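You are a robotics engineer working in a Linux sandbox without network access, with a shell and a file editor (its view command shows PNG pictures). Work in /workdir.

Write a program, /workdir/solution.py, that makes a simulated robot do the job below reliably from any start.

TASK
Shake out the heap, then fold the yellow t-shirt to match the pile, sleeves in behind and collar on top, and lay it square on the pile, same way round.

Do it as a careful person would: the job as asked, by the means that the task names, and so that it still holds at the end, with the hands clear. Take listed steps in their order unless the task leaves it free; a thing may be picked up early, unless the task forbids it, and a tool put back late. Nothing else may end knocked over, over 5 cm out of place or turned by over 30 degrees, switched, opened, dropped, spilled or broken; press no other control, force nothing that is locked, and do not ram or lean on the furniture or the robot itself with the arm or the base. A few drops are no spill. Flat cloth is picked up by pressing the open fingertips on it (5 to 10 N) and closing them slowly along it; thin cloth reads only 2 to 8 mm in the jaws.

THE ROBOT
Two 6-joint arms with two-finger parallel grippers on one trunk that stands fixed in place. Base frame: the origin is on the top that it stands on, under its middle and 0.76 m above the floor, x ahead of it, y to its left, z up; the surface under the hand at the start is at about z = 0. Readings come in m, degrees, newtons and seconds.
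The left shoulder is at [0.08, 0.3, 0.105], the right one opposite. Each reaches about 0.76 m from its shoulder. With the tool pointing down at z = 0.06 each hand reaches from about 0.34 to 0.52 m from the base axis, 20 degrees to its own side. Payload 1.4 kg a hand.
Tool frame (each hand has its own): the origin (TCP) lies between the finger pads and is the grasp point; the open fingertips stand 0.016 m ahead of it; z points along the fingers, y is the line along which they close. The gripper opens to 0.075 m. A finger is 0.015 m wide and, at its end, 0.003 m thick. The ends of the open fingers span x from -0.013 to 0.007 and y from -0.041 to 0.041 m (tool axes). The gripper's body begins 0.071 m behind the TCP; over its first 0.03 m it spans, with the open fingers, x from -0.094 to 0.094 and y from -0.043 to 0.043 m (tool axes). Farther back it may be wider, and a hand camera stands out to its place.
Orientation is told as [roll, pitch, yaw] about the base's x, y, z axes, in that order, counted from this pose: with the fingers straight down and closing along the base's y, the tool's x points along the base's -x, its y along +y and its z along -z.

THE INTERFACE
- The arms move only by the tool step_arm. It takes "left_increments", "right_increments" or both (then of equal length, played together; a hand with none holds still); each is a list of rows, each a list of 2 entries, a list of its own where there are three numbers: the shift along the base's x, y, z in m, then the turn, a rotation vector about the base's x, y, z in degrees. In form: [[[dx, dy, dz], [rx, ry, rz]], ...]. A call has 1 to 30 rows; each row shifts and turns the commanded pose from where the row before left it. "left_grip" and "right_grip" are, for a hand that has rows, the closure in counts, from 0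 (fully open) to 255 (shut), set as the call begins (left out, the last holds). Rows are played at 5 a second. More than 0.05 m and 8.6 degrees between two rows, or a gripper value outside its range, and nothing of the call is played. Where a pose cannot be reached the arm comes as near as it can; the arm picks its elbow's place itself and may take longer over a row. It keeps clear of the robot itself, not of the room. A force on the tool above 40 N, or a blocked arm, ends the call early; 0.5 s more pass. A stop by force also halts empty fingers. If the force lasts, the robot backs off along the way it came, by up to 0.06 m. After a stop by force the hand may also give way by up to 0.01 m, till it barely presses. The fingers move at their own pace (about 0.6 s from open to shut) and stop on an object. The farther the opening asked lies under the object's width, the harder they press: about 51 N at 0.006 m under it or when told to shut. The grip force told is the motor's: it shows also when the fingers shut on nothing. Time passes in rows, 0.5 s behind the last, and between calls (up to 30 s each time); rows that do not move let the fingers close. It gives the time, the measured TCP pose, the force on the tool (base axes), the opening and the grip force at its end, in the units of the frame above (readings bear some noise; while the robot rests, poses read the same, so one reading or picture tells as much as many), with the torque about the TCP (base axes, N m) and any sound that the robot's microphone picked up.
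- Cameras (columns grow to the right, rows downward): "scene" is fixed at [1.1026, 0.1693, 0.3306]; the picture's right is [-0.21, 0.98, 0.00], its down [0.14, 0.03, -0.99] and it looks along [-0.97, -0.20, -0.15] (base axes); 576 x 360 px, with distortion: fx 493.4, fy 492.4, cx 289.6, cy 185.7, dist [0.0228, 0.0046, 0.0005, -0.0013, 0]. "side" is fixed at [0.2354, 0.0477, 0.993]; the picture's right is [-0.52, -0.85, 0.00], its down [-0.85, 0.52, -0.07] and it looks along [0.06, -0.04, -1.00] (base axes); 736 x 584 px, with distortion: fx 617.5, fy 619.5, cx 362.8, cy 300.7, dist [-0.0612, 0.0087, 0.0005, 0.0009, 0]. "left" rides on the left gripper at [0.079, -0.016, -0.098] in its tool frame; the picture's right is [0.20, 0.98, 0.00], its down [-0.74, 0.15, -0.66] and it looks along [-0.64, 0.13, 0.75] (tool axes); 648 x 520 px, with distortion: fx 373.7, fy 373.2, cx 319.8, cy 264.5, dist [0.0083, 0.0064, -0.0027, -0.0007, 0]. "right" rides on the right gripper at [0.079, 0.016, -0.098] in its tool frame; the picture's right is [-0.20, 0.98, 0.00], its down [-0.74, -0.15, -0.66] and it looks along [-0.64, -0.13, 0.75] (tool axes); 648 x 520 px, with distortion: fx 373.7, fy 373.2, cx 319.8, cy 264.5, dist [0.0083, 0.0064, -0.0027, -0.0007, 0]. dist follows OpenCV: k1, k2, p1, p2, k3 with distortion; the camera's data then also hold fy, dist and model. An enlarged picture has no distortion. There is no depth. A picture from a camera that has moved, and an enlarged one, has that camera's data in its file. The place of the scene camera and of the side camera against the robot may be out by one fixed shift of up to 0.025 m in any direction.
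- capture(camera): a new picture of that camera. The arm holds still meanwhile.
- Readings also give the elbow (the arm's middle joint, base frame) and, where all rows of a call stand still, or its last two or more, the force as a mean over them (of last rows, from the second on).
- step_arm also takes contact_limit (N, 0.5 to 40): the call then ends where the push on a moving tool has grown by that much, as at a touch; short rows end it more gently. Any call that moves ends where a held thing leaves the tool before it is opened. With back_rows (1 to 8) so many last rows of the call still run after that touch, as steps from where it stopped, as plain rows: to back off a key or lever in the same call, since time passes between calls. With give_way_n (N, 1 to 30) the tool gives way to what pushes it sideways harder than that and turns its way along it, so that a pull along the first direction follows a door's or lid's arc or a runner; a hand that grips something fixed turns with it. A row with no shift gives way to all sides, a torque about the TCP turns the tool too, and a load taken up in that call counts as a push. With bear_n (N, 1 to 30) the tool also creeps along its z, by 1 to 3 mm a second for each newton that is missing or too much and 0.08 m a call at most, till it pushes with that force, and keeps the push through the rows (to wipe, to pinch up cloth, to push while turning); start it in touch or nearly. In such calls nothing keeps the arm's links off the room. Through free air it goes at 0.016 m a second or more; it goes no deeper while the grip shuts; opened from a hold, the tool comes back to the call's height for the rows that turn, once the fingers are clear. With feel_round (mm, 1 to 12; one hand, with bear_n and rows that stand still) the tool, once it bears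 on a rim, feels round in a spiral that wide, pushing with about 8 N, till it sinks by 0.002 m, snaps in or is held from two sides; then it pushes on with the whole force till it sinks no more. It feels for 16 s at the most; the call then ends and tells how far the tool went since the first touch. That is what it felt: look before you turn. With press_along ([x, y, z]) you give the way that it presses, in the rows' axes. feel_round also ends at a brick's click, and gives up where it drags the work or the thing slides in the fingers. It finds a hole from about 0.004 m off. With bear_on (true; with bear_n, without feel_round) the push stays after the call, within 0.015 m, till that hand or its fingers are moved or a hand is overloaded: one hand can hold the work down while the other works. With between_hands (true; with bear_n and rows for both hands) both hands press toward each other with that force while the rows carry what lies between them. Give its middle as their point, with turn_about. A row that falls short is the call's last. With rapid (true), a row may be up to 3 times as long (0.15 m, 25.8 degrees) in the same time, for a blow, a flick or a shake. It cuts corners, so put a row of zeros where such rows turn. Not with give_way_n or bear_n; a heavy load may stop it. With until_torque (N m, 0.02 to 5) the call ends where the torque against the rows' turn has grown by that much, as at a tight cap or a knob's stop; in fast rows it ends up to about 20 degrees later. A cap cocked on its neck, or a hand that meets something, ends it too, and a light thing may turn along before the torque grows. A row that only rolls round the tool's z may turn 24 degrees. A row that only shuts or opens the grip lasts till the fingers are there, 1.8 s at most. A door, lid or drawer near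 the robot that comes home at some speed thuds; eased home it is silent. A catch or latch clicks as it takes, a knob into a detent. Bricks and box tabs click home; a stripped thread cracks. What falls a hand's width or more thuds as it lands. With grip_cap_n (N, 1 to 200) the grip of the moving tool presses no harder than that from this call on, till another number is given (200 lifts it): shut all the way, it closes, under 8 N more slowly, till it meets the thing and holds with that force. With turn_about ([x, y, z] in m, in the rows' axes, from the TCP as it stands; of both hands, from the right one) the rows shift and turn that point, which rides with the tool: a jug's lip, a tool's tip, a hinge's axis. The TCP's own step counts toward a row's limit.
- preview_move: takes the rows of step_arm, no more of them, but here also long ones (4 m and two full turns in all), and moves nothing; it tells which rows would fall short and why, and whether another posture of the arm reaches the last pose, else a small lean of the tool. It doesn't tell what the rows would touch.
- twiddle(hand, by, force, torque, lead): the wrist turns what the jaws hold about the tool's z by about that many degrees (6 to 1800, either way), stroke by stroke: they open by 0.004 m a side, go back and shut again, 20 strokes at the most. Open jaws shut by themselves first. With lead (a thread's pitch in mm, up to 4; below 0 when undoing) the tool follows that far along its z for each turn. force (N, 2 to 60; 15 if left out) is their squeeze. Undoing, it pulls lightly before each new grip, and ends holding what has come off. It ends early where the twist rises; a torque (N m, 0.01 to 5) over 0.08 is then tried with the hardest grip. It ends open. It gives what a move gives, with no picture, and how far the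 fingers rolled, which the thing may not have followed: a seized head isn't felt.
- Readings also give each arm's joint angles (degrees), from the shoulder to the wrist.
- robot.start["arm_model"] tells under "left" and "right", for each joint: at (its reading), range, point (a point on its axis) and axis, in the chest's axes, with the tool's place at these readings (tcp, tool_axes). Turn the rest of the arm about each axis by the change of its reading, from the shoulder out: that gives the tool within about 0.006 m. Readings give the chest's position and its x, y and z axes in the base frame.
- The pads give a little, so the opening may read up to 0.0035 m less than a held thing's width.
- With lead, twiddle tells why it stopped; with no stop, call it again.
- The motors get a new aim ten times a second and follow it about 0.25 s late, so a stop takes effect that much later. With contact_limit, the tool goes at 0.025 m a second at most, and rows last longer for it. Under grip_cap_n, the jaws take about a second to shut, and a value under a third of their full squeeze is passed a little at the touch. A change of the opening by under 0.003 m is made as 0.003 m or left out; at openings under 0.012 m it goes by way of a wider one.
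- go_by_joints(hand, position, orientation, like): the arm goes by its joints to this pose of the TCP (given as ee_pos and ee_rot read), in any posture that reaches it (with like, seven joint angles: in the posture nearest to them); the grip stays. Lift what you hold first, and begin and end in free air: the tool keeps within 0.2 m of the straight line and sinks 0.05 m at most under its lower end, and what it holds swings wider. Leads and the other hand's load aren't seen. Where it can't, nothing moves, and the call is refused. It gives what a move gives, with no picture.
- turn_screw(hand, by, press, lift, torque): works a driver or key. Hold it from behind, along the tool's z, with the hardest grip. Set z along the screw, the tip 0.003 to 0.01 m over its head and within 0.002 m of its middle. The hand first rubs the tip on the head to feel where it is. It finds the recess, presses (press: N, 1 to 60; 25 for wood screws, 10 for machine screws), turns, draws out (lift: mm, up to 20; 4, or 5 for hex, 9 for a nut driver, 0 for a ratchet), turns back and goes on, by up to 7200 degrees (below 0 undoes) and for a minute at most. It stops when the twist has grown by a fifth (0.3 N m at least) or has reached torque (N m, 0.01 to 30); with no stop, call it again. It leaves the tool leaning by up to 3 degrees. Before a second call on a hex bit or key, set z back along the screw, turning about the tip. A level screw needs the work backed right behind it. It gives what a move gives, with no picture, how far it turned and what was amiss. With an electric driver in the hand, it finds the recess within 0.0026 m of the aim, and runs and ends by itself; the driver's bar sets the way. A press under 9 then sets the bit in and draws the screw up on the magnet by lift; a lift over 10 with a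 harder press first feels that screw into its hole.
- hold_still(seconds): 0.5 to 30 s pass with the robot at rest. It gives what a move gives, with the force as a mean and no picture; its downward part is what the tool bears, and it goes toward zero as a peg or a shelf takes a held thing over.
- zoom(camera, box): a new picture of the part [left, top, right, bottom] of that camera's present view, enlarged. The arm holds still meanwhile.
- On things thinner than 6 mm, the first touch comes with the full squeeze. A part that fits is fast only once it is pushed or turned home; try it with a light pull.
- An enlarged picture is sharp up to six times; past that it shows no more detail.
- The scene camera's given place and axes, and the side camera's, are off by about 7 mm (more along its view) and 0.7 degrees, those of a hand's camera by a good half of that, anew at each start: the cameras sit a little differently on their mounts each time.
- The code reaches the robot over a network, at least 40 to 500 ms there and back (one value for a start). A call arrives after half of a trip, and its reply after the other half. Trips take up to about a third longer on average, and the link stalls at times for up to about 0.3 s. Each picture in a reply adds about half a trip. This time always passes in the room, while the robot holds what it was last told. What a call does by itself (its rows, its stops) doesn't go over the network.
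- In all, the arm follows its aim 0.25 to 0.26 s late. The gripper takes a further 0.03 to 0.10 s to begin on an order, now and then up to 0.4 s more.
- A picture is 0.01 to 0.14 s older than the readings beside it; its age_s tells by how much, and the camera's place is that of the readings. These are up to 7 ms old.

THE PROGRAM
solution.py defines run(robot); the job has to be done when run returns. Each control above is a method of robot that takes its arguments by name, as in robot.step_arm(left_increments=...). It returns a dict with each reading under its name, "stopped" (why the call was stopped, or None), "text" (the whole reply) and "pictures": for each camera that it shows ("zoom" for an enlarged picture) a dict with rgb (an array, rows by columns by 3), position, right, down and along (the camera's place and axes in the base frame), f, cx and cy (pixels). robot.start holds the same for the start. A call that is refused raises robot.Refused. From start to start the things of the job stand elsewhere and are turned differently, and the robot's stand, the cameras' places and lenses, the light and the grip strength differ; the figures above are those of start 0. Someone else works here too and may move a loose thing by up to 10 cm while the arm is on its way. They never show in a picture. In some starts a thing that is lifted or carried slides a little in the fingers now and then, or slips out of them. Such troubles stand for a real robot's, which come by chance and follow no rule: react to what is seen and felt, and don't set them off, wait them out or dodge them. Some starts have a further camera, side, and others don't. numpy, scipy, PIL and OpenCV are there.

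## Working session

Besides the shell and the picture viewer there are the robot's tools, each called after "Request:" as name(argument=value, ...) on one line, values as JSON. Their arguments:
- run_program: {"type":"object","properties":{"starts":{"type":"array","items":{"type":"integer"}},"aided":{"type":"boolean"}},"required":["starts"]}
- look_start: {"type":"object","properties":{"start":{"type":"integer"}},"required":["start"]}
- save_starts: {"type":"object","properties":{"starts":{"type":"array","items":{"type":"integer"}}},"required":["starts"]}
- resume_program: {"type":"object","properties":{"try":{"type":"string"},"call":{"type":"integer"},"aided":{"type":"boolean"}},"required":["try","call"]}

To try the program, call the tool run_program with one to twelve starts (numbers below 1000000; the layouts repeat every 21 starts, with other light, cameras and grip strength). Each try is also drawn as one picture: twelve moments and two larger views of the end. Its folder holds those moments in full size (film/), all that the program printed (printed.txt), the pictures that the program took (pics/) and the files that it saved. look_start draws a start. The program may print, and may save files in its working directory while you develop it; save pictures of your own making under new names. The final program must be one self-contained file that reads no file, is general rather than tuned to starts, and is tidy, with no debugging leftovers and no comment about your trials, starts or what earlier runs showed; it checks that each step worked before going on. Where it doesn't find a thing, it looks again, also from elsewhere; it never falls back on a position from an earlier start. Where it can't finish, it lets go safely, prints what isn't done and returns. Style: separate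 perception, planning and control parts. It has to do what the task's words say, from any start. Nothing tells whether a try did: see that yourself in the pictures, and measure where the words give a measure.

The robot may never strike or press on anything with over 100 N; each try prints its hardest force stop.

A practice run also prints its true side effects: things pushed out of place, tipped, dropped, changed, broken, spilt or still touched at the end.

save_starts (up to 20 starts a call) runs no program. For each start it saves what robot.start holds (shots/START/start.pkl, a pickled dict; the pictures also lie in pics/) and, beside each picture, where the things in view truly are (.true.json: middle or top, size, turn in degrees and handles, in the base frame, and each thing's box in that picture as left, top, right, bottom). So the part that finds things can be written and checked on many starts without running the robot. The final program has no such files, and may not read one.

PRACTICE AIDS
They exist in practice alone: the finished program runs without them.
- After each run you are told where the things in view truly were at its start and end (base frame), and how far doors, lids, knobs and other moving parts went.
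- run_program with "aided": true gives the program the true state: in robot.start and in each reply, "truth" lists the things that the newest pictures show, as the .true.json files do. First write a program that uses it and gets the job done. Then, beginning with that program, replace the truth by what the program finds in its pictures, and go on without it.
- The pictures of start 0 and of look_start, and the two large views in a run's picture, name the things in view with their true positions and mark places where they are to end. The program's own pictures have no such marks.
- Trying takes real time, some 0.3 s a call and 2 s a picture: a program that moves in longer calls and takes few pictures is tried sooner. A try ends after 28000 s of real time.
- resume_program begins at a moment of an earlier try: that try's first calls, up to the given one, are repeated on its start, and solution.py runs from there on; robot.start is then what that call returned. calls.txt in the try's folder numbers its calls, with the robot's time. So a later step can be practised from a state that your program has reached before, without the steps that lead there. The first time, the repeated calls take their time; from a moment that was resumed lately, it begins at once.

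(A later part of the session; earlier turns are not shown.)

```bash
cd /workdir/dev; cat src/d_control.py src/e_job.py src/z_hooks.py
```

```text
# ======================================================================================
# Control
# ======================================================================================

STILL = [[0, 0, 0], [0, 0, 0]]
PINCH_FORCE, PINCH_DEPTH, EMPTY = 6, 0.008, 0.0008
STROKE = (0.03, 0, -0.07)


class Unfinished(Exception):
    """The job cannot be carried on."""


class Arms:
    """Moves the two arms and keeps their latest readings."""

    def __init__(self, robot):
        self.robot, self.reading = robot, robot.start

    def pose(self, hand):
        rot = Rotation.from_euler("xyz", self.reading[hand + "_ee_rot"], degrees=True).as_matrix() @ DOWN
        return Pose(np.array(self.reading[hand + "_ee_pos"]) + rot @ TIP, rot)

    def opening(self, hand):
        return self.reading[hand + "_grip_width"]

    def holding(self, hands):
        return all(self.opening(hand) > EMPTY for hand in hands)

    def step(self, rows, opening=None, **options):
        """Plays rows for one hand or both; False if something stopped them."""
        if opening is not None:
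            options.update({hand + "_grip": round(255 * (1 - opening / 0.075)) for hand in rows})
        for first in range(0, len(next(iter(rows.values()))), 30):
            self.reading = self.robot.step_arm(**{hand + "_increments": rows[hand][first:first + 30]
                                                  for hand in rows}, **options)
            if self.reading["stopped"]:
                return False
        return True

    def play(self, paths, opening=None, rapid=False, pause=0):
        """Goes through poses, one row for each unless the step to it is too long for that."""
        longest, widest = (0.11, 22) if rapid else (0.049, 8.4)
        rows = {hand: [STILL] * pause for hand in paths}
        here = {hand: self.pose(hand) for hand in paths}
        for poses in zip(*paths.values()):
            steps = {}
            for hand, pose in zip(paths, poses):
                steps[hand] = (pose.tip - pose.rot @ TIP - here[hand].tip + here[hand].rot @ TIP,
                               Rotation.from_matrix(pose.rot @ here[hand].rot.T).as_rotvec(degrees=True))
                here[hand] = pose
            count = max(1, *(math.ceil(max(norm(d) / longest, norm(w) / widest)) for d, w in steps.values()))
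            for hand, (d, w) in steps.items():
                rows[hand] += [[(d / count).tolist(), (w / count).tolist()]] * count
        return self.step(rows, opening, **({"rapid": True} if rapid else {}))

    def travel(self, goals, opening=None):
        """Goes briskly through free air to each hand's poses in turn, with the joints turning evenly."""
        paths = {hand: [] for hand in goals}
        here = {hand: self.pose(hand) for hand in goals}
        for poses in zip(*goals.values()):
            ends = {hand: (joints_for(hand, *here[hand])[0], joints_for(hand, *pose)[0])
                    for hand, pose in zip(goals, poses)}
            count = max(math.ceil(max(np.abs(b - a).max() / 15, norm(pose.tip - here[hand].tip) / 0.07))
                        for (hand, (a, b)), pose in zip(ends.items(), poses))
            for (hand, (a, b)), pose in zip(ends.items(), poses):
                lowest = min(here[hand].tip[2], pose.tip[2], 0.13)
                for q in np.linspace(a, b, count + 1)[1:-1]:
                    tip, rot = links(hand, q)[-1]
                    paths[hand].append(leant(hand, at(tip, max(tip[2], lowest)), rot))
                paths[hand].append(pose)
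                here[hand] = pose
        return self.play(paths, opening, rapid=True)

    def park(self):
        """Raises both hands, shut, to where their cameras look down on the table."""
        goals = {hand: [links(hand, LOOK_JOINTS[hand])[-1]] for hand in HANDS}
        for _ in range(2):
            away = {hand: poses for hand, poses in goals.items()
                    if norm(self.pose(hand).tip - poses[0].tip) > 0.03 or self.opening(hand) > 0.005}
            if away:
                self.travel(away, 0.0)

    def arrived(self, poses, within):
        return all(norm(self.pose(hand).tip - pose.tip) < within for hand, pose in poses.items())

    def hover(self, paths, opening):
        """Brings the open fingers over the paths' grips; False if they do not get there."""
        goals = {hand: [leant(hand, *pose_of(w)) for w in path[:GRIP]] for hand, path in paths.items()}
        over = {hand: poses[-1] for hand, poses in goals.items()}
        self.travel(goals, opening)
        if not self.arrived(over, 0.03):
            self.play({hand: [pose] for hand, pose in over.items()})
        return self.arrived(over, 0.03)

    def pinch(self, grips):
        """Presses the fingertips on the cloth and closes them along it; False if a hand is empty then."""
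        near = {hand: pose_of(raised(grip, 0.014)) for hand, grip in grips.items()}
        for _ in range(2):
            self.play({hand: [pose] for hand, pose in near.items()})
            if all(norm((self.pose(hand).tip - pose.tip)[:2]) < 0.005 for hand, pose in near.items()):
                break
        self.step({hand: [STILL] * 4 for hand in grips}, bear_n=PINCH_FORCE, press_along=[0, 0, -1])
        self.step({hand: [[[0, 0, -PINCH_DEPTH], [0, 0, 0]]] + [STILL] * 3 for hand in grips}, 0.0)
        return self.holding(grips)

    def carry(self, paths):
        """Carries the cloth through waypoints for as long as either hand has it; False if a hand
        loses it or does not arrive."""
        paths = {hand: [leant(hand, *pose_of(w)) for w in path] for hand, path in paths.items()}
        for _ in range(3):
            self.play(paths)
            if self.arrived({hand: path[-1] for hand, path in paths.items()}, 0.02):
                return self.holding(paths)
            if not any(self.holding([hand]) for hand in paths):
                break
            gaps = sum(norm([pose.tip for pose in path] - self.pose(hand).tip) for hand, path in paths.items())
            paths = {hand: path[gaps.argmin():] for hand, path in paths.items()}
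        return False

    def shake(self, hands):
        stroke = vec(*STROKE)
        rows = [[stroke.tolist(), [0, 0, 0]], STILL, [(-stroke).tolist(), [0, 0, 0]], STILL] * 2
        return self.step({hand: rows for hand in hands}, rapid=True) and self.holding(hands)

    def release(self, ways):
        """Opens the fingers a little and draws them out of the cloth. Each hand's waypoints tell the
        way, as from the first of them."""
        paths = {hand: [leant(hand, self.pose(hand).tip + w[:3] - out[0, :3], attitude(*w[3:])) for w in out[1:]]
                 for hand, out in ways.items()}
        self.play(paths, 0.026, pause=3)
        for _ in range(2):
            if not self.arrived({hand: path[-1] for hand, path in paths.items()}, 0.04):
                self.play(paths)


class Eyes:
    """Takes the pictures and keeps what they have taught about the room and the fixed camera."""

    def __init__(self, robot, arms):
        self.robot, self.arms = robot, arms
        self.fixed = ["side"] if "side" in robot.start["pictures"] else []
        self.shift = np.zeros(2)
        self.shirt_place = vec(0.3, 0)
        self.room = Room()

    def view(self, camera):
        picture = self.robot.capture(camera=camera)["pictures"][camera]
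        bodies = []
        for hand in HANDS:
            bodies += finger_bodies(self.arms.pose(hand), self.arms.opening(hand))
            if hand != camera:
                bodies += arm_bodies(hand, self.arms.pose(hand))
        return View(camera, picture, bodies, self.shift if camera == "side" else (0, 0))

    def look(self, z=CLOTH_Z, survey=False):
        """The table as it is now, with the hands out of the way, for cloth at this height."""
        self.arms.park()
        views = [self.view(camera) for camera in self.fixed]
        scene = Scene(views, self.shirt_place, z)
        if survey or not scene.whole():
            views = views + [self.view(hand) for hand in HANDS]
            if not survey:
                align(views, self.shirt_place, z)
            wider = Scene(views, self.shirt_place, z)
            if z < PILE_TOP:
                self.room.learn(wider)
            scene = scene if scene.whole() else wider
        if scene.shirt is None:
            raise Unfinished("the yellow t-shirt is not to be seen")
        if z < PILE_TOP:
            self.room.learn(scene)
        self.shirt_place = scene.centre
        return scene

    def find_pile(self, scene):
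        """The frame of the pile's top shirt, from a hand's camera over it if the scene does not show it well."""
        pile = find_pile(scene) if len(scene.views) == len(self.fixed) else None
        for attempt in range(3):
            if pile is not None and pile.sure and pile.seen > 0.7 and pile.misfit < 0.005:
                return pile.frame
            target = self.room.pile_place() if pile is None else pile.frame.world(FOLDED_MIDDLE)
            if target is None:
                target = Frame((0.1, 0), (40, -40, 0)[attempt]).world((0.45, 0))
            poses = {hand: viewpoint(hand, at(target, PILE_TOP)) for hand in HANDS}
            hand = min(HANDS, key=lambda hand: poses[hand][1])
            self.arms.park()
            self.arms.travel({hand: [poses[hand][0]]}, 0.075)
            views = [self.view(hand)]
            self.arms.step({hand: [STILL] * 3}, 0.0)
            pile = find_pile(Scene(views + [self.view(hand)], self.shirt_place))
        raise Unfinished("the pile is not to be seen")

    def offsets(self, scene, places):
        """Where each hovering hand's camera finds the cloth, from where the scene has it. A hand is left
        out if the cloth there does not look as it did."""
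        offsets = {}
        for hand, place in places.items():
            sag = np.interp(norm(place - BASE[hand]), (0.4, 0.6), (0.002, 0.009))
            offset, misfit = offset_seen(scene, self.view(hand), place, sag)
            if misfit < 0.007 and norm(offset) < 0.048:
                offsets[hand] = offset
        if len(offsets) == len(places) and scene.views[0].name == "side":
            self.shift = self.shift + 0.4 * np.clip(np.mean(list(offsets.values()), 0), -0.02, 0.02)
        return offsets


# ======================================================================================
# The job
# ======================================================================================

SPREAD_TRIES, FOLD_TRIES, LAY_TRIES = 10, 1, 3


def facing(places, turned_over):
    """Two places of an edge, left and right as one looks into the cloth, in the order for the left hand
    and the right one: so that the shirt is turned over or not, or as they are nearest if that is None."""
    if turned_over is None:
        turned_over = places[0][1] < places[1][1]
    return places[::-1] if turned_over else places


class Job:
    def __init__(self, robot):
        self.arms = Arms(robot)
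        self.eyes = Eyes(robot, self.arms)
        self.room = self.eyes.room
        self.scene = None
        self.looked_again = False

    def perform(self, move):
        """Carries out a move and looks at what came of it; False if the cloth was not taken."""
        taken = self.handle(move)
        if taken:
            ends = np.mean([path[RELEASE, :2] for path in move.paths.values()], 0)
            self.eyes.shirt_place = (self.eyes.shirt_place + ends) / 2
        self.scene = self.eyes.look(move.z if taken else self.scene.z)
        return taken

    def handle(self, move):
        arms, hands = self.arms, list(move.paths)
        if not arms.hover(move.paths, move.opening):
            return False
        seen = self.eyes.offsets(self.scene, {hand: path[GRIP, :2] for hand, path in move.paths.items()})
        self.looked_again = len(seen) < len(hands) and not self.looked_again
        if self.looked_again:
            return False
        offsets = {hand: seen.get(hand, np.zeros(2)) for hand in hands}
        grips = {hand: path[GRIP] + way(offsets[hand], 0, 0) for hand, path in move.paths.items()}
        if not arms.pinch(grips):
            missed = {hand: grips[hand] + way(0.008 * inward_at(self.scene, move.paths[hand][GRIP, :2]), 0, 0)
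                      for hand in hands if not arms.holding([hand])}
            arms.play({hand: [pose_of(raised(grip, 0.03))] for hand, grip in missed.items()}, move.opening, pause=2)
            arms.pinch(missed)
        if not arms.holding(hands):
            arms.release({hand: path[GRIP::-1] for hand, path in move.paths.items()})
            return False
        paths = {}
        for hand, path in move.paths.items():
            sag = np.clip(arms.pose(hand).tip[2] - grips[hand][2] - 0.006, -0.005, 0.01)
            paths[hand] = path[GRIP + 1:RELEASE + 1] + move.rides * way(offsets[hand], sag, 0)
        if move.shake:
            top = paths[hands[0]][:, 2].argmax() + 1
            if arms.carry({hand: path[:top] for hand, path in paths.items()}):
                arms.shake(hands)
            paths = {hand: path[top:] for hand, path in paths.items()}
        arms.carry(paths)
        arms.release({hand: path[RELEASE:] for hand, path in move.paths.items()})
        return True

    def spreading_moves(self, collar, history):
        """The moves that may get the shirt flatter, most promising first, each with its name."""
        scene, room = self.scene, self.room
        collar_shows = collar.merit > COLLAR_SHOWS
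        back_up = collar.front < FRONT_SHOWS if collar_shows else None
        edges = find_edges(scene, collar) if history and scene.area > 0.075 else []
        if history[-1:] == ["draw"]:
            yield "ends", plan_shake(scene, room, end_edges(scene, room))
        if edges and edges[0].merit > HEM_SHOWS and history[-3:] != ["hem"] * 3:
            yield "hem", plan_shake(scene, room, facing(edges[0].ends, back_up), by_hem=True)
            if back_up:
                for flank in flank_edges(scene, collar):
                    yield "flank", plan_shake(scene, room, facing(flank, None), by_hem=True)
        if history and collar_shows and "shoulders" not in history[-2:]:
            yield "shoulders", plan_shake(scene, room, facing(shoulder_edges(scene, collar), None))
        if "edge" not in history[-2:]:
            for edge in edges[:2]:
                yield "edge", plan_shake(scene, room, facing(edge.ends, None), by_hem=True)
        yield "draw", plan_draw(scene, room, vec(-4, 5 if history[-1] == "draw" else -5) if history else vec(0, 0))

    def shake_out(self):
        """Gets the shirt flat on the table, front up."""
        history = []
        for _ in range(SPREAD_TRIES):
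            collar = find_collar(self.scene)
            if history and collar.merit > COLLAR_SHOWS and collar.front > FRONT_SHOWS:
                laid = find_laid(self.scene, collar)
                if laid and laid.whole > 0.94 and laid.length > 0.375:
                    return laid
            name, move = next(((name, move) for name, move in self.spreading_moves(collar, history) if move), (None, None))
            if move is None:
                break
            if self.perform(move):
                history.append(name)
        raise Unfinished("the t-shirt would not lie flat")

    def tuck_sides(self, laid):
        """Folds both sides behind the body. Gives the strip as it then lies, or None if that goes wrong."""
        for _ in range(5):
            sides = [side for side in (1, -1) if laid.wide[side] > 0.025]
            if not sides:
                return laid
            plan = plan_tuck(self.scene, self.room, laid, sides)
            if plan is None:
                return None
            self.perform(plan[0])
            collar = find_collar(self.scene, plan[1])
            laid = find_laid(self.scene, collar) if collar.merit > COLLAR_SHOWS else None
            if laid is None:
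                return None
        return None

    def halve(self, laid):
        """Folds the strip in half, onto the pile if the hands can do that, else on the table."""
        for _ in range(3):
            pile = self.eyes.find_pile(self.scene)
            frame = Frame(laid.frame.world(((CREASE - FOLDED_LENGTH) / 2, 0)), laid.frame.angle)
            goals = [(halfway(self.room, pile), 0), (Frame(frame.world((0.05, 0)), frame.angle), 0)]
            if abs(wrap(pile.angle - frame.angle)) < 75:
                goals.insert(0, (pile, PILE_TOP))
            move = next(filter(None, (plan_lay(self.scene, self.room, frame, *goal, True) for goal in goals)), None)
            if move is None:
                return None
            shift = self.eyes.shift
            if self.perform(move):
                return Frame(pile.origin + self.eyes.shift - shift, pile.angle)
            laid = find_laid(self.scene, find_collar(self.scene, laid.frame.origin))
            if laid is None:
                return None
        return None

    def stack(self, pile):
        """Gets the folded shirt square on the pile."""
        aim = pile
        for tries_left in range(LAY_TRIES, -1, -1):
            on_pile = self.scene.z > PILE_TOP
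            if not pile_stands(self.scene, pile):
                aim = pile = self.eyes.find_pile(self.scene)
            package = find_package(self.scene)
            if on_pile and off_square(package.frame, pile) < 0.018:
                return True
            move = tries_left and (plan_lay(self.scene, self.room, package.frame, aim, PILE_TOP, False)
                                   or plan_drag(self.scene, self.room, package, pile))
            if not move:
                return False
            shift = self.eyes.shift
            self.perform(move)
            aim = pile = Frame(pile.origin + self.eyes.shift - shift, pile.angle)

    def do(self):
        self.scene = self.eyes.look(survey=True)
        for _ in range(FOLD_TRIES):
            strip = self.tuck_sides(self.shake_out())
            pile = strip and self.halve(strip)
            if pile and self.stack(pile):
                return
        raise Unfinished("the t-shirt does not lie neatly on the pile")


def run(robot):
    job = Job(robot)
    try:
        job.do()
    except Unfinished as reason:
        print("Not done:", reason)


# ---- development hooks (not part of the final program)
import builtins, time as _time, os as _os, pickle as _pickle, traceback as _tb
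def print(*a,**k):
    with open('log.txt','a') as f: builtins.print(*a,file=f)
def _r(x,n=3):
    if isinstance(x,Frame): return (_r(x.origin),round(wrap(x.angle),1))
    if isinstance(x,np.ndarray): return np.round(x,n).tolist()
    if isinstance(x,dict): return {k:_r(v,n) for k,v in x.items()}
    if isinstance(x,(tuple,list)): return [_r(v,n) for v in x]
    if isinstance(x,(float,np.floating)): return round(float(x),4)
    return x
class _Spy:
    def __init__(s,robot): s.r=robot; s.start=robot.start; s.Refused=robot.Refused; s.n=0; s.t0=_time.time(); s.truth={}; s.t=0
    def __getattr__(s,k): return getattr(s.r,k)
    def capture(s,camera):
        r=s.r.capture(camera=camera); s.n+=1
        for t in r.get('truth') or []: s.truth[t['name']]=t
        print('[%d] pic %s'%(s.n,camera)); return r
    def step_arm(s,**k):
        l=s.r.step_arm(**k); s.n+=1; s.t=l['time_s']
        names=[f.name for f in _tb.extract_stack()]; tag=[n for n in names if n in('park','hover','pinch','carry','shake','release','peer','stroke','push')]
        o='[%d] %-7s t=%.1f w=%.0f'%(s.n,tag[-1] if tag else '',l['time_s'],_time.time()-s.t0)
        for h in HANDS:
            if h+'_increments' in k:
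                R=Rotation.from_euler('xyz',l[h+'_ee_rot'],degrees=True).as_matrix()@DOWN
                o+=' |%s%d %s %s F%s g%s'%(h[0],len(k[h+'_increments']),_r(np.array(l[h+'_ee_pos'])+R@TIP),[round(v) for v in l[h+'_ee_rot']],[round(v) for v in l[h+'_wrist_force']],l[h+'_grip_width'])
        extra=[x for x in l['text'].split('\n') if x and not x.startswith(('time_s','left_','right_','chest','left joints','right joints','stops so far'))]
        print(o.replace(', ',','),('## '+str(extra)[:400]) if extra else '',('STOPPED '+str(l['stopped'])) if l['stopped'] else ''); return l
def _watch(name,show):
    f=globals()[name]
    def g(*a,**k):
        r=f(*a,**k); print('   ',name,str(show(r,a)).replace(', ',',')); return r
    globals()[name]=g
def _mv(name):
    f=globals()[name]
    def g(*a,**k):
        t=_time.process_time(); r=f(*a,**k); m=r if r is None or isinstance(r,Move) else r[0]
        print(('    MOVE' if m else '    none'),name[5:]+('-hem' if k.get('by_hem') else ''),'  cpu %.1f'%(_time.process_time()-t),m and str({h[0]:_r(p[[GRIP,RELEASE]],2) for h,p in m.paths.items()}).replace(', ',','))
        return r
    globals()[name]=g
for _n in list(globals()):
    if _n.startswith("plan_"): _mv(_n)
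    elif _n.startswith('find_') and _n not in('find_folded','find_edges') or _n in('offset_seen','roomiest','pile_stands','off_square'): _watch(_n,lambda r,a:_r(r))
_watch('find_edges',lambda r,a:_r(r[:2]))
_watch('suited',lambda r,a:(list(r[0]),_r(r[1])))
_watch('best_track',lambda r,a:(a[3],_r(a[4]),_r(r[0]),_r(r[2][-1])))
_look=Eyes.look
def _look2(self,*a,**k):
    sc=_look(self,*a,**k); spy=self.robot; y=spy.truth.get('yellow t-shirt')
    print('    LOOK %d views %d area %.4f centre %s shift %s'%(spy.n,len(sc.views),sc.area,_r(sc.centre),_r(self.shift)), y and 'TRUTH c %s top %s open %s neck %s own %s'%(y['centre'],y['top_z'],y['lies_open'],y['neck'],y['own_corners']))
    im=np.zeros(MAP_SHAPE+(3,),np.uint8); best=np.zeros(MAP_SHAPE)
    for v in sc.views:
        m=np.where(v.laid(v.labels,sc.z)==UNSEEN,0,v.steepness()+(v.name=='side')); b=m>best
        im[b]=v.laid(v.rgb,sc.z,True)[b]; best[b]=m[b]
    cv2.imwrite('map_%03d.png'%spy.n,im[...,::-1]); np.savez_compressed('lab_%03d.npz'%spy.n,labels=sc.labels,z=sc.z,room=self.room.labels)
    if spy.t>MAX_T: raise Unfinished('dev time limit')
    return sc
Eyes.look=_look2
_rel=Arms.release
def _rel2(self,hands):
    spy=self.robot
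    if PRE_SIDE and 'side' in spy.start['pictures']:
        v=View('side',spy.capture('side')['pictures']['side']); cv2.imwrite('pre_%03d.png'%spy.n,v.laid(v.rgb,CLOTH_Z,True)[...,::-1])
    if PRE_SCENE: spy.capture('scene')
    return _rel(self,hands)
Arms.release=_rel2
_shk=Arms.shake
def _shk2(self,hands):
    r=_shk(self,hands)
    if PRE_SCENE: self.robot.capture('scene')
    return r
Arms.shake=_shk2
PRE_SCENE=True; PRE_SIDE=False
MAX_T=215
_run=run
def run(robot):
    robot.start.setdefault('pictures',{})
    key='scene' in robot.start['pictures'] and str(robot.start['left_ee_pos'])+str(robot.start['right_ee_pos'])+str(np.round(robot.start['pictures']['scene']['position'],4).tolist())
    v=VARIANTS.get(key,{}); globals().update(v); print('variant',v,_os.getcwd())
    spy=_Spy(robot)
    try: _run(spy)
    except Exception: print(_tb.format_exc())
    for cam in ('scene',): spy.capture(cam)
    print('END',_r({k:{a:b for a,b in t.items() if a!='box'} for k,t in spy.truth.items() if 'shirt' in k}))
```

```bash
cd /workdir/dev; cat exps/e9.py exps/r.py; cat build.py
```

```text
def begin(robot,z=CLOTH_Z,shift=(0,0)):
    job=Job(robot); job.eyes.shift=vec(*shift); job.scene=job.eyes.look(z,survey=True); return job
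_carry=Arms.carry
def _carry2(self,paths):
    p=next(iter(paths.values())); cuts=sorted({int(norm(p[:,:3]-next(iter(s.values()))).argmin())+1 for s in SNAPS}); a=0
    for c in cuts:
        if c<len(p): _carry(self,{h:q[a:c] for h,q in paths.items()}); self.robot.capture('scene'); self.robot.capture('side'); a=c
    return _carry(self,{h:q[a:] for h,q in paths.items()})
Arms.carry=_carry2
SNAPS=[]
def two(scene,room,source,inset,stations,z,stretch=0.0,step=0.03,opening=0.034,slack=12,snaps=(),spread=10,turns=(0,180)):
    """stations: (frame, z, lean of the fingers toward +u)"""
    global SNAPS
    ground=PILE_TOP*(scene.z>PILE_TOP)
    places={side:bite(scene,source.world((0,side*(extent(scene.points,source,side,[0])[0]-inset))),source.angle+turns[0],opening) for side in (1,-1)}
    def leg(hand,side,turn):
        held=source.local(places[side])+(0,side*stretch/2)
        heading=heading_for(hand,places[side],source.angle+turn)
        grip=level_grip(hand,places[side],heading,15,ground)[0]
        return np.array([grip,raised(grip,0.025)]+[reaching(hand,now.world(held),zz,heading+wrap(now.angle-source.angle),vec(lean,-spread*side)@now.axes) for now,zz,lean in stations])
    options=[]
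    for side in (1,-1):
        for legs in itertools.product(*[[leg(hand,side*SIDE[hand],t) for t in turns] for hand in HANDS]):
            options.append((np.sqrt(trouble(HANDS,np.array(legs),room)).mean(),dict(zip(HANDS,legs))))
    options.sort(key=lambda o:o[0]); print('    rough',_r([o[0] for o in options[:3]]),_r(np.sqrt(trouble(HANDS,np.array(list(options[0][1].values())),room)),0))
    paths=best_paths([(0,o[1]) for o in options[:2] if o[0]<options[0][0]+30],step,room,slack)
    print('    MOVE two',paths and str({h[0]:_r(p[[GRIP,RELEASE]],2) for h,p in paths.items()}).replace(', ',','))
    SNAPS=[{h:l[2+k][:3] for h,l in options[0][1].items()} for k in snaps]
    return paths and Move(paths,opening,False,True,z)
def along(f,u): return Frame(f.world((u,0)),f.angle)
def s_lay(job,laid,u=0.045,top=0.355,back=0.22,end=0.015,inset=0.026,**k):
    S=along(laid.frame,u)
    st=[(0.06,0.15,-40),(0,top,-70),(back,0.19,-50),(back,0.15,-45),(0.1,0.1,-35),(end+0.025,0.055,-25),(end,0.03,-15)]
    return job.perform(two(job.scene,job.room,S,inset,[(along(S,a),z,l) for a,z,l in st],FOLDED_Z,**k))
def carry_sh(job,angle,u=0.06,inset=0.026,ahead=0.045,**k):
    pile=job.eyes.find_pile(job.scene); pk=find_package(job.scene,angle); S=along(pk.frame,u); T=along(pile,u); tw=wrap(T.angle-S.angle); hang=pk.length-u
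    a,b=S.world((0.07,0)),T.world((hang-ahead-0.02,0)); sh=np.linspace(0,1,2+int(abs(tw)/30))
    st=[(Frame(a+s*(b-a),S.angle+s*tw),PILE_TOP+hang+0.005-0.04*(s==0),-30) for s in sh]
    st+=[(along(T,uu),PILE_TOP+z,l) for uu,z,l in ((hang-ahead,hang-0.005,-32),(hang-ahead,hang-0.025,-30),(0.5*(hang-ahead),0.62*hang,-30),(0.015,0.055,-25),(0,0.03,-15))]
    r=job.perform(two(job.scene,job.room,S,inset,st,PILE_TOP+FOLDED_Z,**k)); off_square(find_package(job.scene,pile.angle).frame,pile); return r
def halve_low(job,laid,crease=0.226,h=0.195,back=0.17,onward=0.04,inset=0.03,**k):
    S=along(laid.frame,crease)
    st=((-0.5*back,0.6*h,0),(-back,h,0),(0.05-back,h-0.025,-10),(onward-0.04,0.055,-25),(onward,0.022,-25))
    return job.perform(two(job.scene,job.room,S,inset,[(along(S,u),z,l) for u,z,l in st],FOLDED_Z,turns=(90,-90),spread=30,opening=0.036,**k))
def _run(robot):
    job=begin(robot,STRIP_Z,shift=(0.002,0.007))
    laid=find_laid(job.scene,find_collar(job.scene))
    halve_low(job,laid,snaps=(1,))
    carry_sh(job,laid.frame.angle,snaps=(2,),opening=0.034,inset=0.028)
"""build.py [variants.py] [exps/x.py]: dev build with hooks; build.py final: clean build"""
import sys,glob,numpy as np
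from common import load
src=''.join(open(f).read() for f in sorted(glob.glob('/workdir/dev/src/[a-e]_*.py')))
if sys.argv[1:]!=['final']:
    V={}; extra=''
    for a in sys.argv[1:]:
        if a.startswith('exps/'): extra+=open(a).read(); continue
        g={}; exec(open(a).read(),g)
        for s,v in g['V'].items():
            st=load(s); V[str(st['left_ee_pos'])+str(st['right_ee_pos'])+str(np.round(st['pictures']['scene']['position'],4).tolist())]=v
        assert len(V)==len(g['V'])
    src+=open('/workdir/dev/src/z_hooks.py').read()+'VARIANTS=%r\n'%V+extra
open('/workdir/solution.py','w').write(src)
```

```bash
cd /workdir/dev; sed -n 1,300p src/b_perception.py
```

```text
# ======================================================================================
# Perception
# ======================================================================================

CELL = 0.002                                # the maps' grid; rows run along x, columns along y
MAP_ORIGIN, MAP_SHAPE = vec(-0.1, -0.7), (540, 700)
CLOTH_Z, STRIP_Z, FOLDED_Z = 0.004, 0.009, 0.013     # how high the cloth's edges lie, fold by fold

# Half the shirt's outline: u from the collar's tips toward the hem, t from the middle.
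TOP_EDGE = [(0.015, 0), (0.012, 0.035), (0.0, 0.054), (0.010, 0.064), (0.037, 0.137)]
SLEEVE = [(0.037, 0.137), (0.066, 0.195), (0.102, 0.252), (0.188, 0.207), (0.185, 0.168)]
BODY = [(0.185, 0.168), (0.45, 0.153), (0.45, 0)]
SHIRT_LENGTH, HEM_HALF = BODY[1]
FOLDED = TOP_EDGE[:4] + [(0.022, 0.093), (0.213, 0.083), (0.222, 0.074), (0.223, 0)]
FOLDED_LENGTH, PILE_TOP = 0.223, 0.042
FOLDED_MIDDLE = vec(FOLDED_LENGTH / 2, 0)

STRIP_HALF = 0.085, 0.083                   # at the collar and at the hem

COLLAR_SHOWS, FRONT_SHOWS, HEM_SHOWS = 2.65, 0.052, 1.4
PILE_BERTH = 0.035

UNSEEN, OTHER, TABLE, SHIRT, PILE_BLUE, PILE_GREEN = range(6)


def mirrored(half):
    """Both halves of an outline that begins or ends on the middle line."""
    half = np.array(half, float)
    return np.vstack([half[::-1] * (1, -1), half])


SHIRT_OUTLINE = resample(mirrored(TOP_EDGE + SLEEVE[1:] + BODY[1:]), 0.006)
FOLDED_OUTLINE = resample(mirrored(FOLDED), 0.006)


def cell_of(xy):
    return (np.asarray(xy) - MAP_ORIGIN) / CELL


def place_of(cells):
    return np.asarray(cells) * CELL + MAP_ORIGIN


MAP_PLACES = place_of(np.moveaxis(np.indices(MAP_SHAPE), 0, -1)).astype(np.float32)


def sample(grid, xy):
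    """A map's values at these places."""
    cells = np.moveaxis(cell_of(xy), -1, 0)
    return ndimage.map_coordinates(grid, cells, order=1, mode="nearest", output=np.float32)


def disc(radius):
    return cv2.getStructuringElement(cv2.MORPH_ELLIPSE, (2 * radius + 1,) * 2)


def grown(mask, radius):
    return cv2.dilate(mask.astype(np.uint8), disc(radius)) > 0


def opened(mask, radius):
    return cv2.morphologyEx(mask.astype(np.uint8), cv2.MORPH_OPEN, disc(radius)) > 0


def closed(mask, radius):
    return cv2.morphologyEx(mask.astype(np.uint8), cv2.MORPH_CLOSE, disc(radius)) > 0


def depth_in(mask):
    """The distance from a mask's border in cells: positive inside, negative outside."""
    inside = cv2.distanceTransform(mask.astype(np.uint8), cv2.DIST_L2, 5)
    outside = cv2.distanceTransform((~mask).astype(np.uint8), cv2.DIST_L2, 5)
    return np.clip(np.where(mask, inside - 0.5, 0.5 - outside), -1e3, 1e3)


def border_of(mask):
    """The outer border of a mask's largest patch, as (row, column), in order."""
    contours = cv2.findContours(mask.astype(np.uint8), cv2.RETR_EXTERNAL, cv2.CHAIN_APPROX_NONE)[0]
    return max(contours, key=cv2.contourArea)[:, 0, ::-1].astype(float)


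def classify(rgb):
    """What each pixel shows, by its colour against the grey of the table."""
    log = np.log(cv2.GaussianBlur(rgb, (0, 0), 0.7).astype(np.float32) + 6)
    red, yellow, light = log[..., 0] - log[..., 1], log[..., 1] - log[..., 2], log[..., 1]
    grey = (np.abs(red) < 0.15) & (yellow > -0.22) & (yellow < 0.12) & (light > math.log(95))
    if grey.mean() > 0.03:
        red, yellow = red - np.median(red[grey]), yellow - np.median(yellow[grey])
    labels = np.full(light.shape, OTHER, np.uint8)
    labels[(np.abs(red) < 0.09) & (red + yellow < 0.13) & (yellow > -0.14)] = TABLE
    labels[(red < -0.2) & (yellow < -0.1)] = PILE_BLUE
    labels[(red < -0.17) & (yellow > 0.05)] = PILE_GREEN
    labels[(yellow > 0.58) & (red > 0.02) & (red < 0.5) & (yellow > 1.9 * red)] = SHIRT
    return labels


class View:
    """One picture, with the geometry that lays it on the table."""

    def __init__(self, name, picture, bodies=(), shift=(0, 0)):
        self.name, self.rgb = name, picture["rgb"]
        self.position = np.asarray(picture["position"], float)
        self.axes = np.array([picture[k] for k in ("right", "down", "along")], float)
        self.focal = vec(picture["f"], picture.get("fy") or picture["f"])
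        self.centre = vec(picture["cx"], picture["cy"])
        dist = picture.get("dist")
        self.dist = np.zeros(5) if dist is None else np.asarray(dist, float)
        self.labels = classify(self.rgb)
        for body in bodies:
            self._hide(body)
        self.position = self.position + at(shift, 0)

    def _hide(self, body):
        """Marks what a part of the robot may cover as unseen, unless it is plainly cloth."""
        body = body[(body - self.position) @ self.axes[2] > 0.02]
        if len(body) > 2:
            cover = np.zeros(self.labels.shape, np.uint8)
            cv2.fillConvexPoly(cover, cv2.convexHull(self.pixels(body).astype(np.int32)), 1)
            self.labels[(cover > 0) & (self.labels < SHIRT)] = UNSEEN

    def camera(self, change=None):
        """The camera's place and axes after a small turn (degrees) and shift."""
        if change is None:
            return self.position, self.axes
        turn = Rotation.from_rotvec(change[:3], degrees=True).as_matrix()
        return self.position + change[3:], self.axes @ turn.T

    def pixels(self, points, change=None):
        position, axes = self.camera(change)
        d = (points - position) @ axes.T
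        depth = np.maximum(d[..., 2], 1e-3)
        x, y = np.clip(d[..., 0] / depth, -3, 3), np.clip(d[..., 1] / depth, -3, 3)
        k1, k2, p1, p2, _ = self.dist
        r2 = x * x + y * y
        scale = 1 + k1 * r2 + k2 * r2 * r2
        return np.stack([x * scale + 2 * p1 * x * y + p2 * (r2 + 2 * x * x),
                         y * scale + 2 * p2 * x * y + p1 * (r2 + 2 * y * y)], -1) * self.focal + self.centre

    def rays(self, pixels):
        matrix = np.array([[self.focal[0], 0, self.centre[0]], [0, self.focal[1], self.centre[1]], [0, 0, 1]])
        flat = cv2.undistortPoints(np.asarray(pixels, float).reshape(-1, 1, 2), matrix, self.dist)[:, 0]
        return np.c_[flat, np.ones(len(flat))]

    def ground(self, rays, z, change=None):
        position, axes = self.camera(change)
        d = rays @ axes
        return position + d * ((z - position[2]) / np.minimum(d[:, 2], -0.05))[:, None]

    def laid(self, image, z, smooth=False):
        """An image of this picture's size, laid on the map at this height."""
        step = 10
        coarse = place_of(np.moveaxis(np.indices(np.array(MAP_SHAPE) // step), 0, -1) * step + (step - 1) / 2)
        uv = self.pixels(np.dstack([coarse, np.full(coarse.shape[:2], z)])).astype(np.float32)
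        uv = cv2.resize(uv, MAP_SHAPE[::-1], interpolation=cv2.INTER_LINEAR)
        return cv2.remap(image, uv[..., 0], uv[..., 1], cv2.INTER_LINEAR if smooth else cv2.INTER_NEAREST)

    def steepness(self):
        """For each cell of the map, the sine of the angle under which the camera sees it."""
        return self.position[2] / np.hypot(norm(MAP_PLACES - self.position[:2]), self.position[2])


def patch_near(mask, place, least_area):
    """The patch of a mask that lies nearest to a place, or None."""
    count, index, stats, centres = cv2.connectedComponentsWithStats(opened(mask, 1).astype(np.uint8))
    large = [k for k in range(1, count) if stats[k, cv2.CC_STAT_AREA] * CELL ** 2 >= least_area]
    if not large:
        return None
    return index == min(large, key=lambda k: norm(place_of(centres[k, ::-1]) - place))


def shirt_in(labels, place):
    """The shirt's silhouette on a map of labels: the yellow patch near the place, holes filled."""
    patch = patch_near(closed(labels == SHIRT, 2), place, 0.006)
    if patch is None or norm(MAP_PLACES[patch].mean(0) - place) > 0.42:
        return None
    return ndimage.binary_fill_holes(patch)


def align(views, place, z):
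    """Corrects the hand cameras' poses so that all views agree on the shirt's outline."""
    marks = []
    for view in views:
        labels = view.laid(view.labels, z)
        shirt = shirt_in(labels, place)
        if shirt is None:
            continue
        known = ~grown(labels == UNSEEN, 3)
        border = border_of(shirt).astype(int)
        border = border[known[tuple(border.T)]][::4]
        if len(border) > 15:
            rays = view.rays(view.pixels(np.c_[place_of(border), np.full(len(border), z)]))
            marks.append((view, rays, depth_in(shirt) * CELL, known.astype(np.float32)))
    loose = [view for view, *_ in marks if view.name in HANDS]
    if len(marks) < 2:
        return
    spread = vec(2.5, 2.5, 2.5, 0.006, 0.006, 0.006)

    def misfit(x, scale):
        change = {view: x[6 * k:6 * k + 6] * spread for k, view in enumerate(loose)}
        terms = [x]
        for view, rays, _, _ in marks:
            points = view.ground(rays, z, change.get(view))
            for other, _, depth, known in marks:
                if other is not view:
                    position, axes = other.camera(change.get(other))
                    seen_at = other.ground((points - position) @ axes.T, z)[:, :2]
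                    gap = (sample(depth, seen_at) - CELL / 2) / scale
                    terms.append(np.arctan(gap) * sample(known, seen_at))
        return np.concatenate(terms)

    x = np.zeros(6 * len(loose))
    for scale in (0.02, 0.005):
        x = optimize.least_squares(misfit, x + 1e-3, args=(scale,), max_nfev=10,
                                   jac=lambda x, scale: slopes(misfit, x, scale)).x
    for k, view in enumerate(loose):
        view.position, view.axes = view.camera(x[6 * k:6 * k + 6] * spread)


def slopes(function, x, *args):
    here = function(x, *args)
    return np.stack([(function(x + 0.02 * e, *args) - here) / 0.02 for e in np.eye(len(x))], -1)


class Scene:
    """The views of one moment, merged into a map of the table."""

    def __init__(self, views, place, z=CLOTH_Z):
        self.views, self.z = views, z
        self.labels, self.light = self.merged(z)
        self.shirt = shirt_in(self.labels, place)
        if self.shirt is not None:
            self.depth = depth_in(self.shirt) * CELL
            self.points = MAP_PLACES[self.shirt].astype(float)
            self.centre, self.area = self.points.mean(0), len(self.points) * CELL ** 2
            self.border = place_of(border_of(self.shirt))
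            self.seen = sample(grown(self.labels == UNSEEN, 3), self.border) < 0.5

    def merged(self, z):
        """Labels and brightness at this height, each cell from the view that sees it best."""
        labels, light = np.zeros(MAP_SHAPE, np.uint8), np.zeros(MAP_SHAPE, np.float32)
        best = np.zeros(MAP_SHAPE)
        for view in self.views:
            own = view.laid(view.labels, z)
            merit = np.where(own == UNSEEN, 0, view.steepness() + (view.name == "side"))
            better = merit > best
            labels[better], best[better] = own[better], merit[better]
            light[better] = view.laid(view.rgb.mean(2).astype(np.float32), z, smooth=True)[better]
        return labels, light

    def whole(self):
        return self.shirt is not None and self.seen.mean() > 0.985


def smooth_border(scene):
    """The silhouette's border in even steps of one cell."""
    border = ndimage.gaussian_filter1d(scene.border, 1.0, axis=0, mode="wrap")
    return resample(np.vstack([border, border[:1]]), CELL)[:-1]


Corner = namedtuple("Corner", "merit place inward edges")


def corners_of(scene, reach=0.028):
    """The silhouette's sharp corners, best first: (merit, place, inward direction, its two edges)."""
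    border, n = smooth_border(scene), int(reach / CELL)
    back, ahead = np.roll(border, n, 0) - border, np.roll(border, -n, 0) - border
    cosine = (back * ahead).sum(1) / (norm(back) * norm(ahead) + 1e-9)
    crooked = np.zeros(len(border))
    for sign, chord in ((1, back), (-1, ahead)):
        for k in range(3, n - 1, 2):
            d = np.roll(border, sign * k, 0) - border
            off = np.abs(d[:, 0] * chord[:, 1] - d[:, 1] * chord[:, 0]) / (norm(chord) + 1e-9)
            crooked = np.maximum(crooked, off)
    convex = sample(scene.depth, border + (back + ahead) / 3) > 0
    seen = sample(grown(scene.labels == UNSEEN, 4), border) < 0.5
    merit = np.minimum(cosine, 0.05) - 90 * crooked + 6 * norm(border - scene.centre)
    peaks = (cosine == ndimage.maximum_filter1d(cosine, n, mode="wrap")) & (cosine > -0.7) & convex & seen
    found = []
    for i in np.flatnonzero(peaks):
        edges = back[i] / norm(back[i]), ahead[i] / norm(ahead[i])
        found.append(Corner(merit[i], border[i], angle_of(edges[0] + edges[1]), [angle_of(e) for e in edges]))
    return sorted(found, key=lambda corner: -corner.merit)


Collar = namedtuple("Collar", "frame merit front")


def inward_along(scene, border):
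    """For each place of the silhouette's border, the direction into the cloth."""
    onward = np.roll(border, -2, 0) - np.roll(border, 2, 0)
    inward = onward[:, ::-1] * (1, -1) / (norm(onward)[:, None] + 1e-9)
    return inward * np.sign(np.mean(sample(scene.depth, border + 0.006 * inward)))


def find_collar(scene, expected=None):
    """The stretch of the silhouette's border that is most like the collar: a hollow arc between
    two tips, with a seam behind it. Less will do where it is expected."""
    border, shade = smooth_border(scene), shade_of(scene.light, scene.shirt)
```

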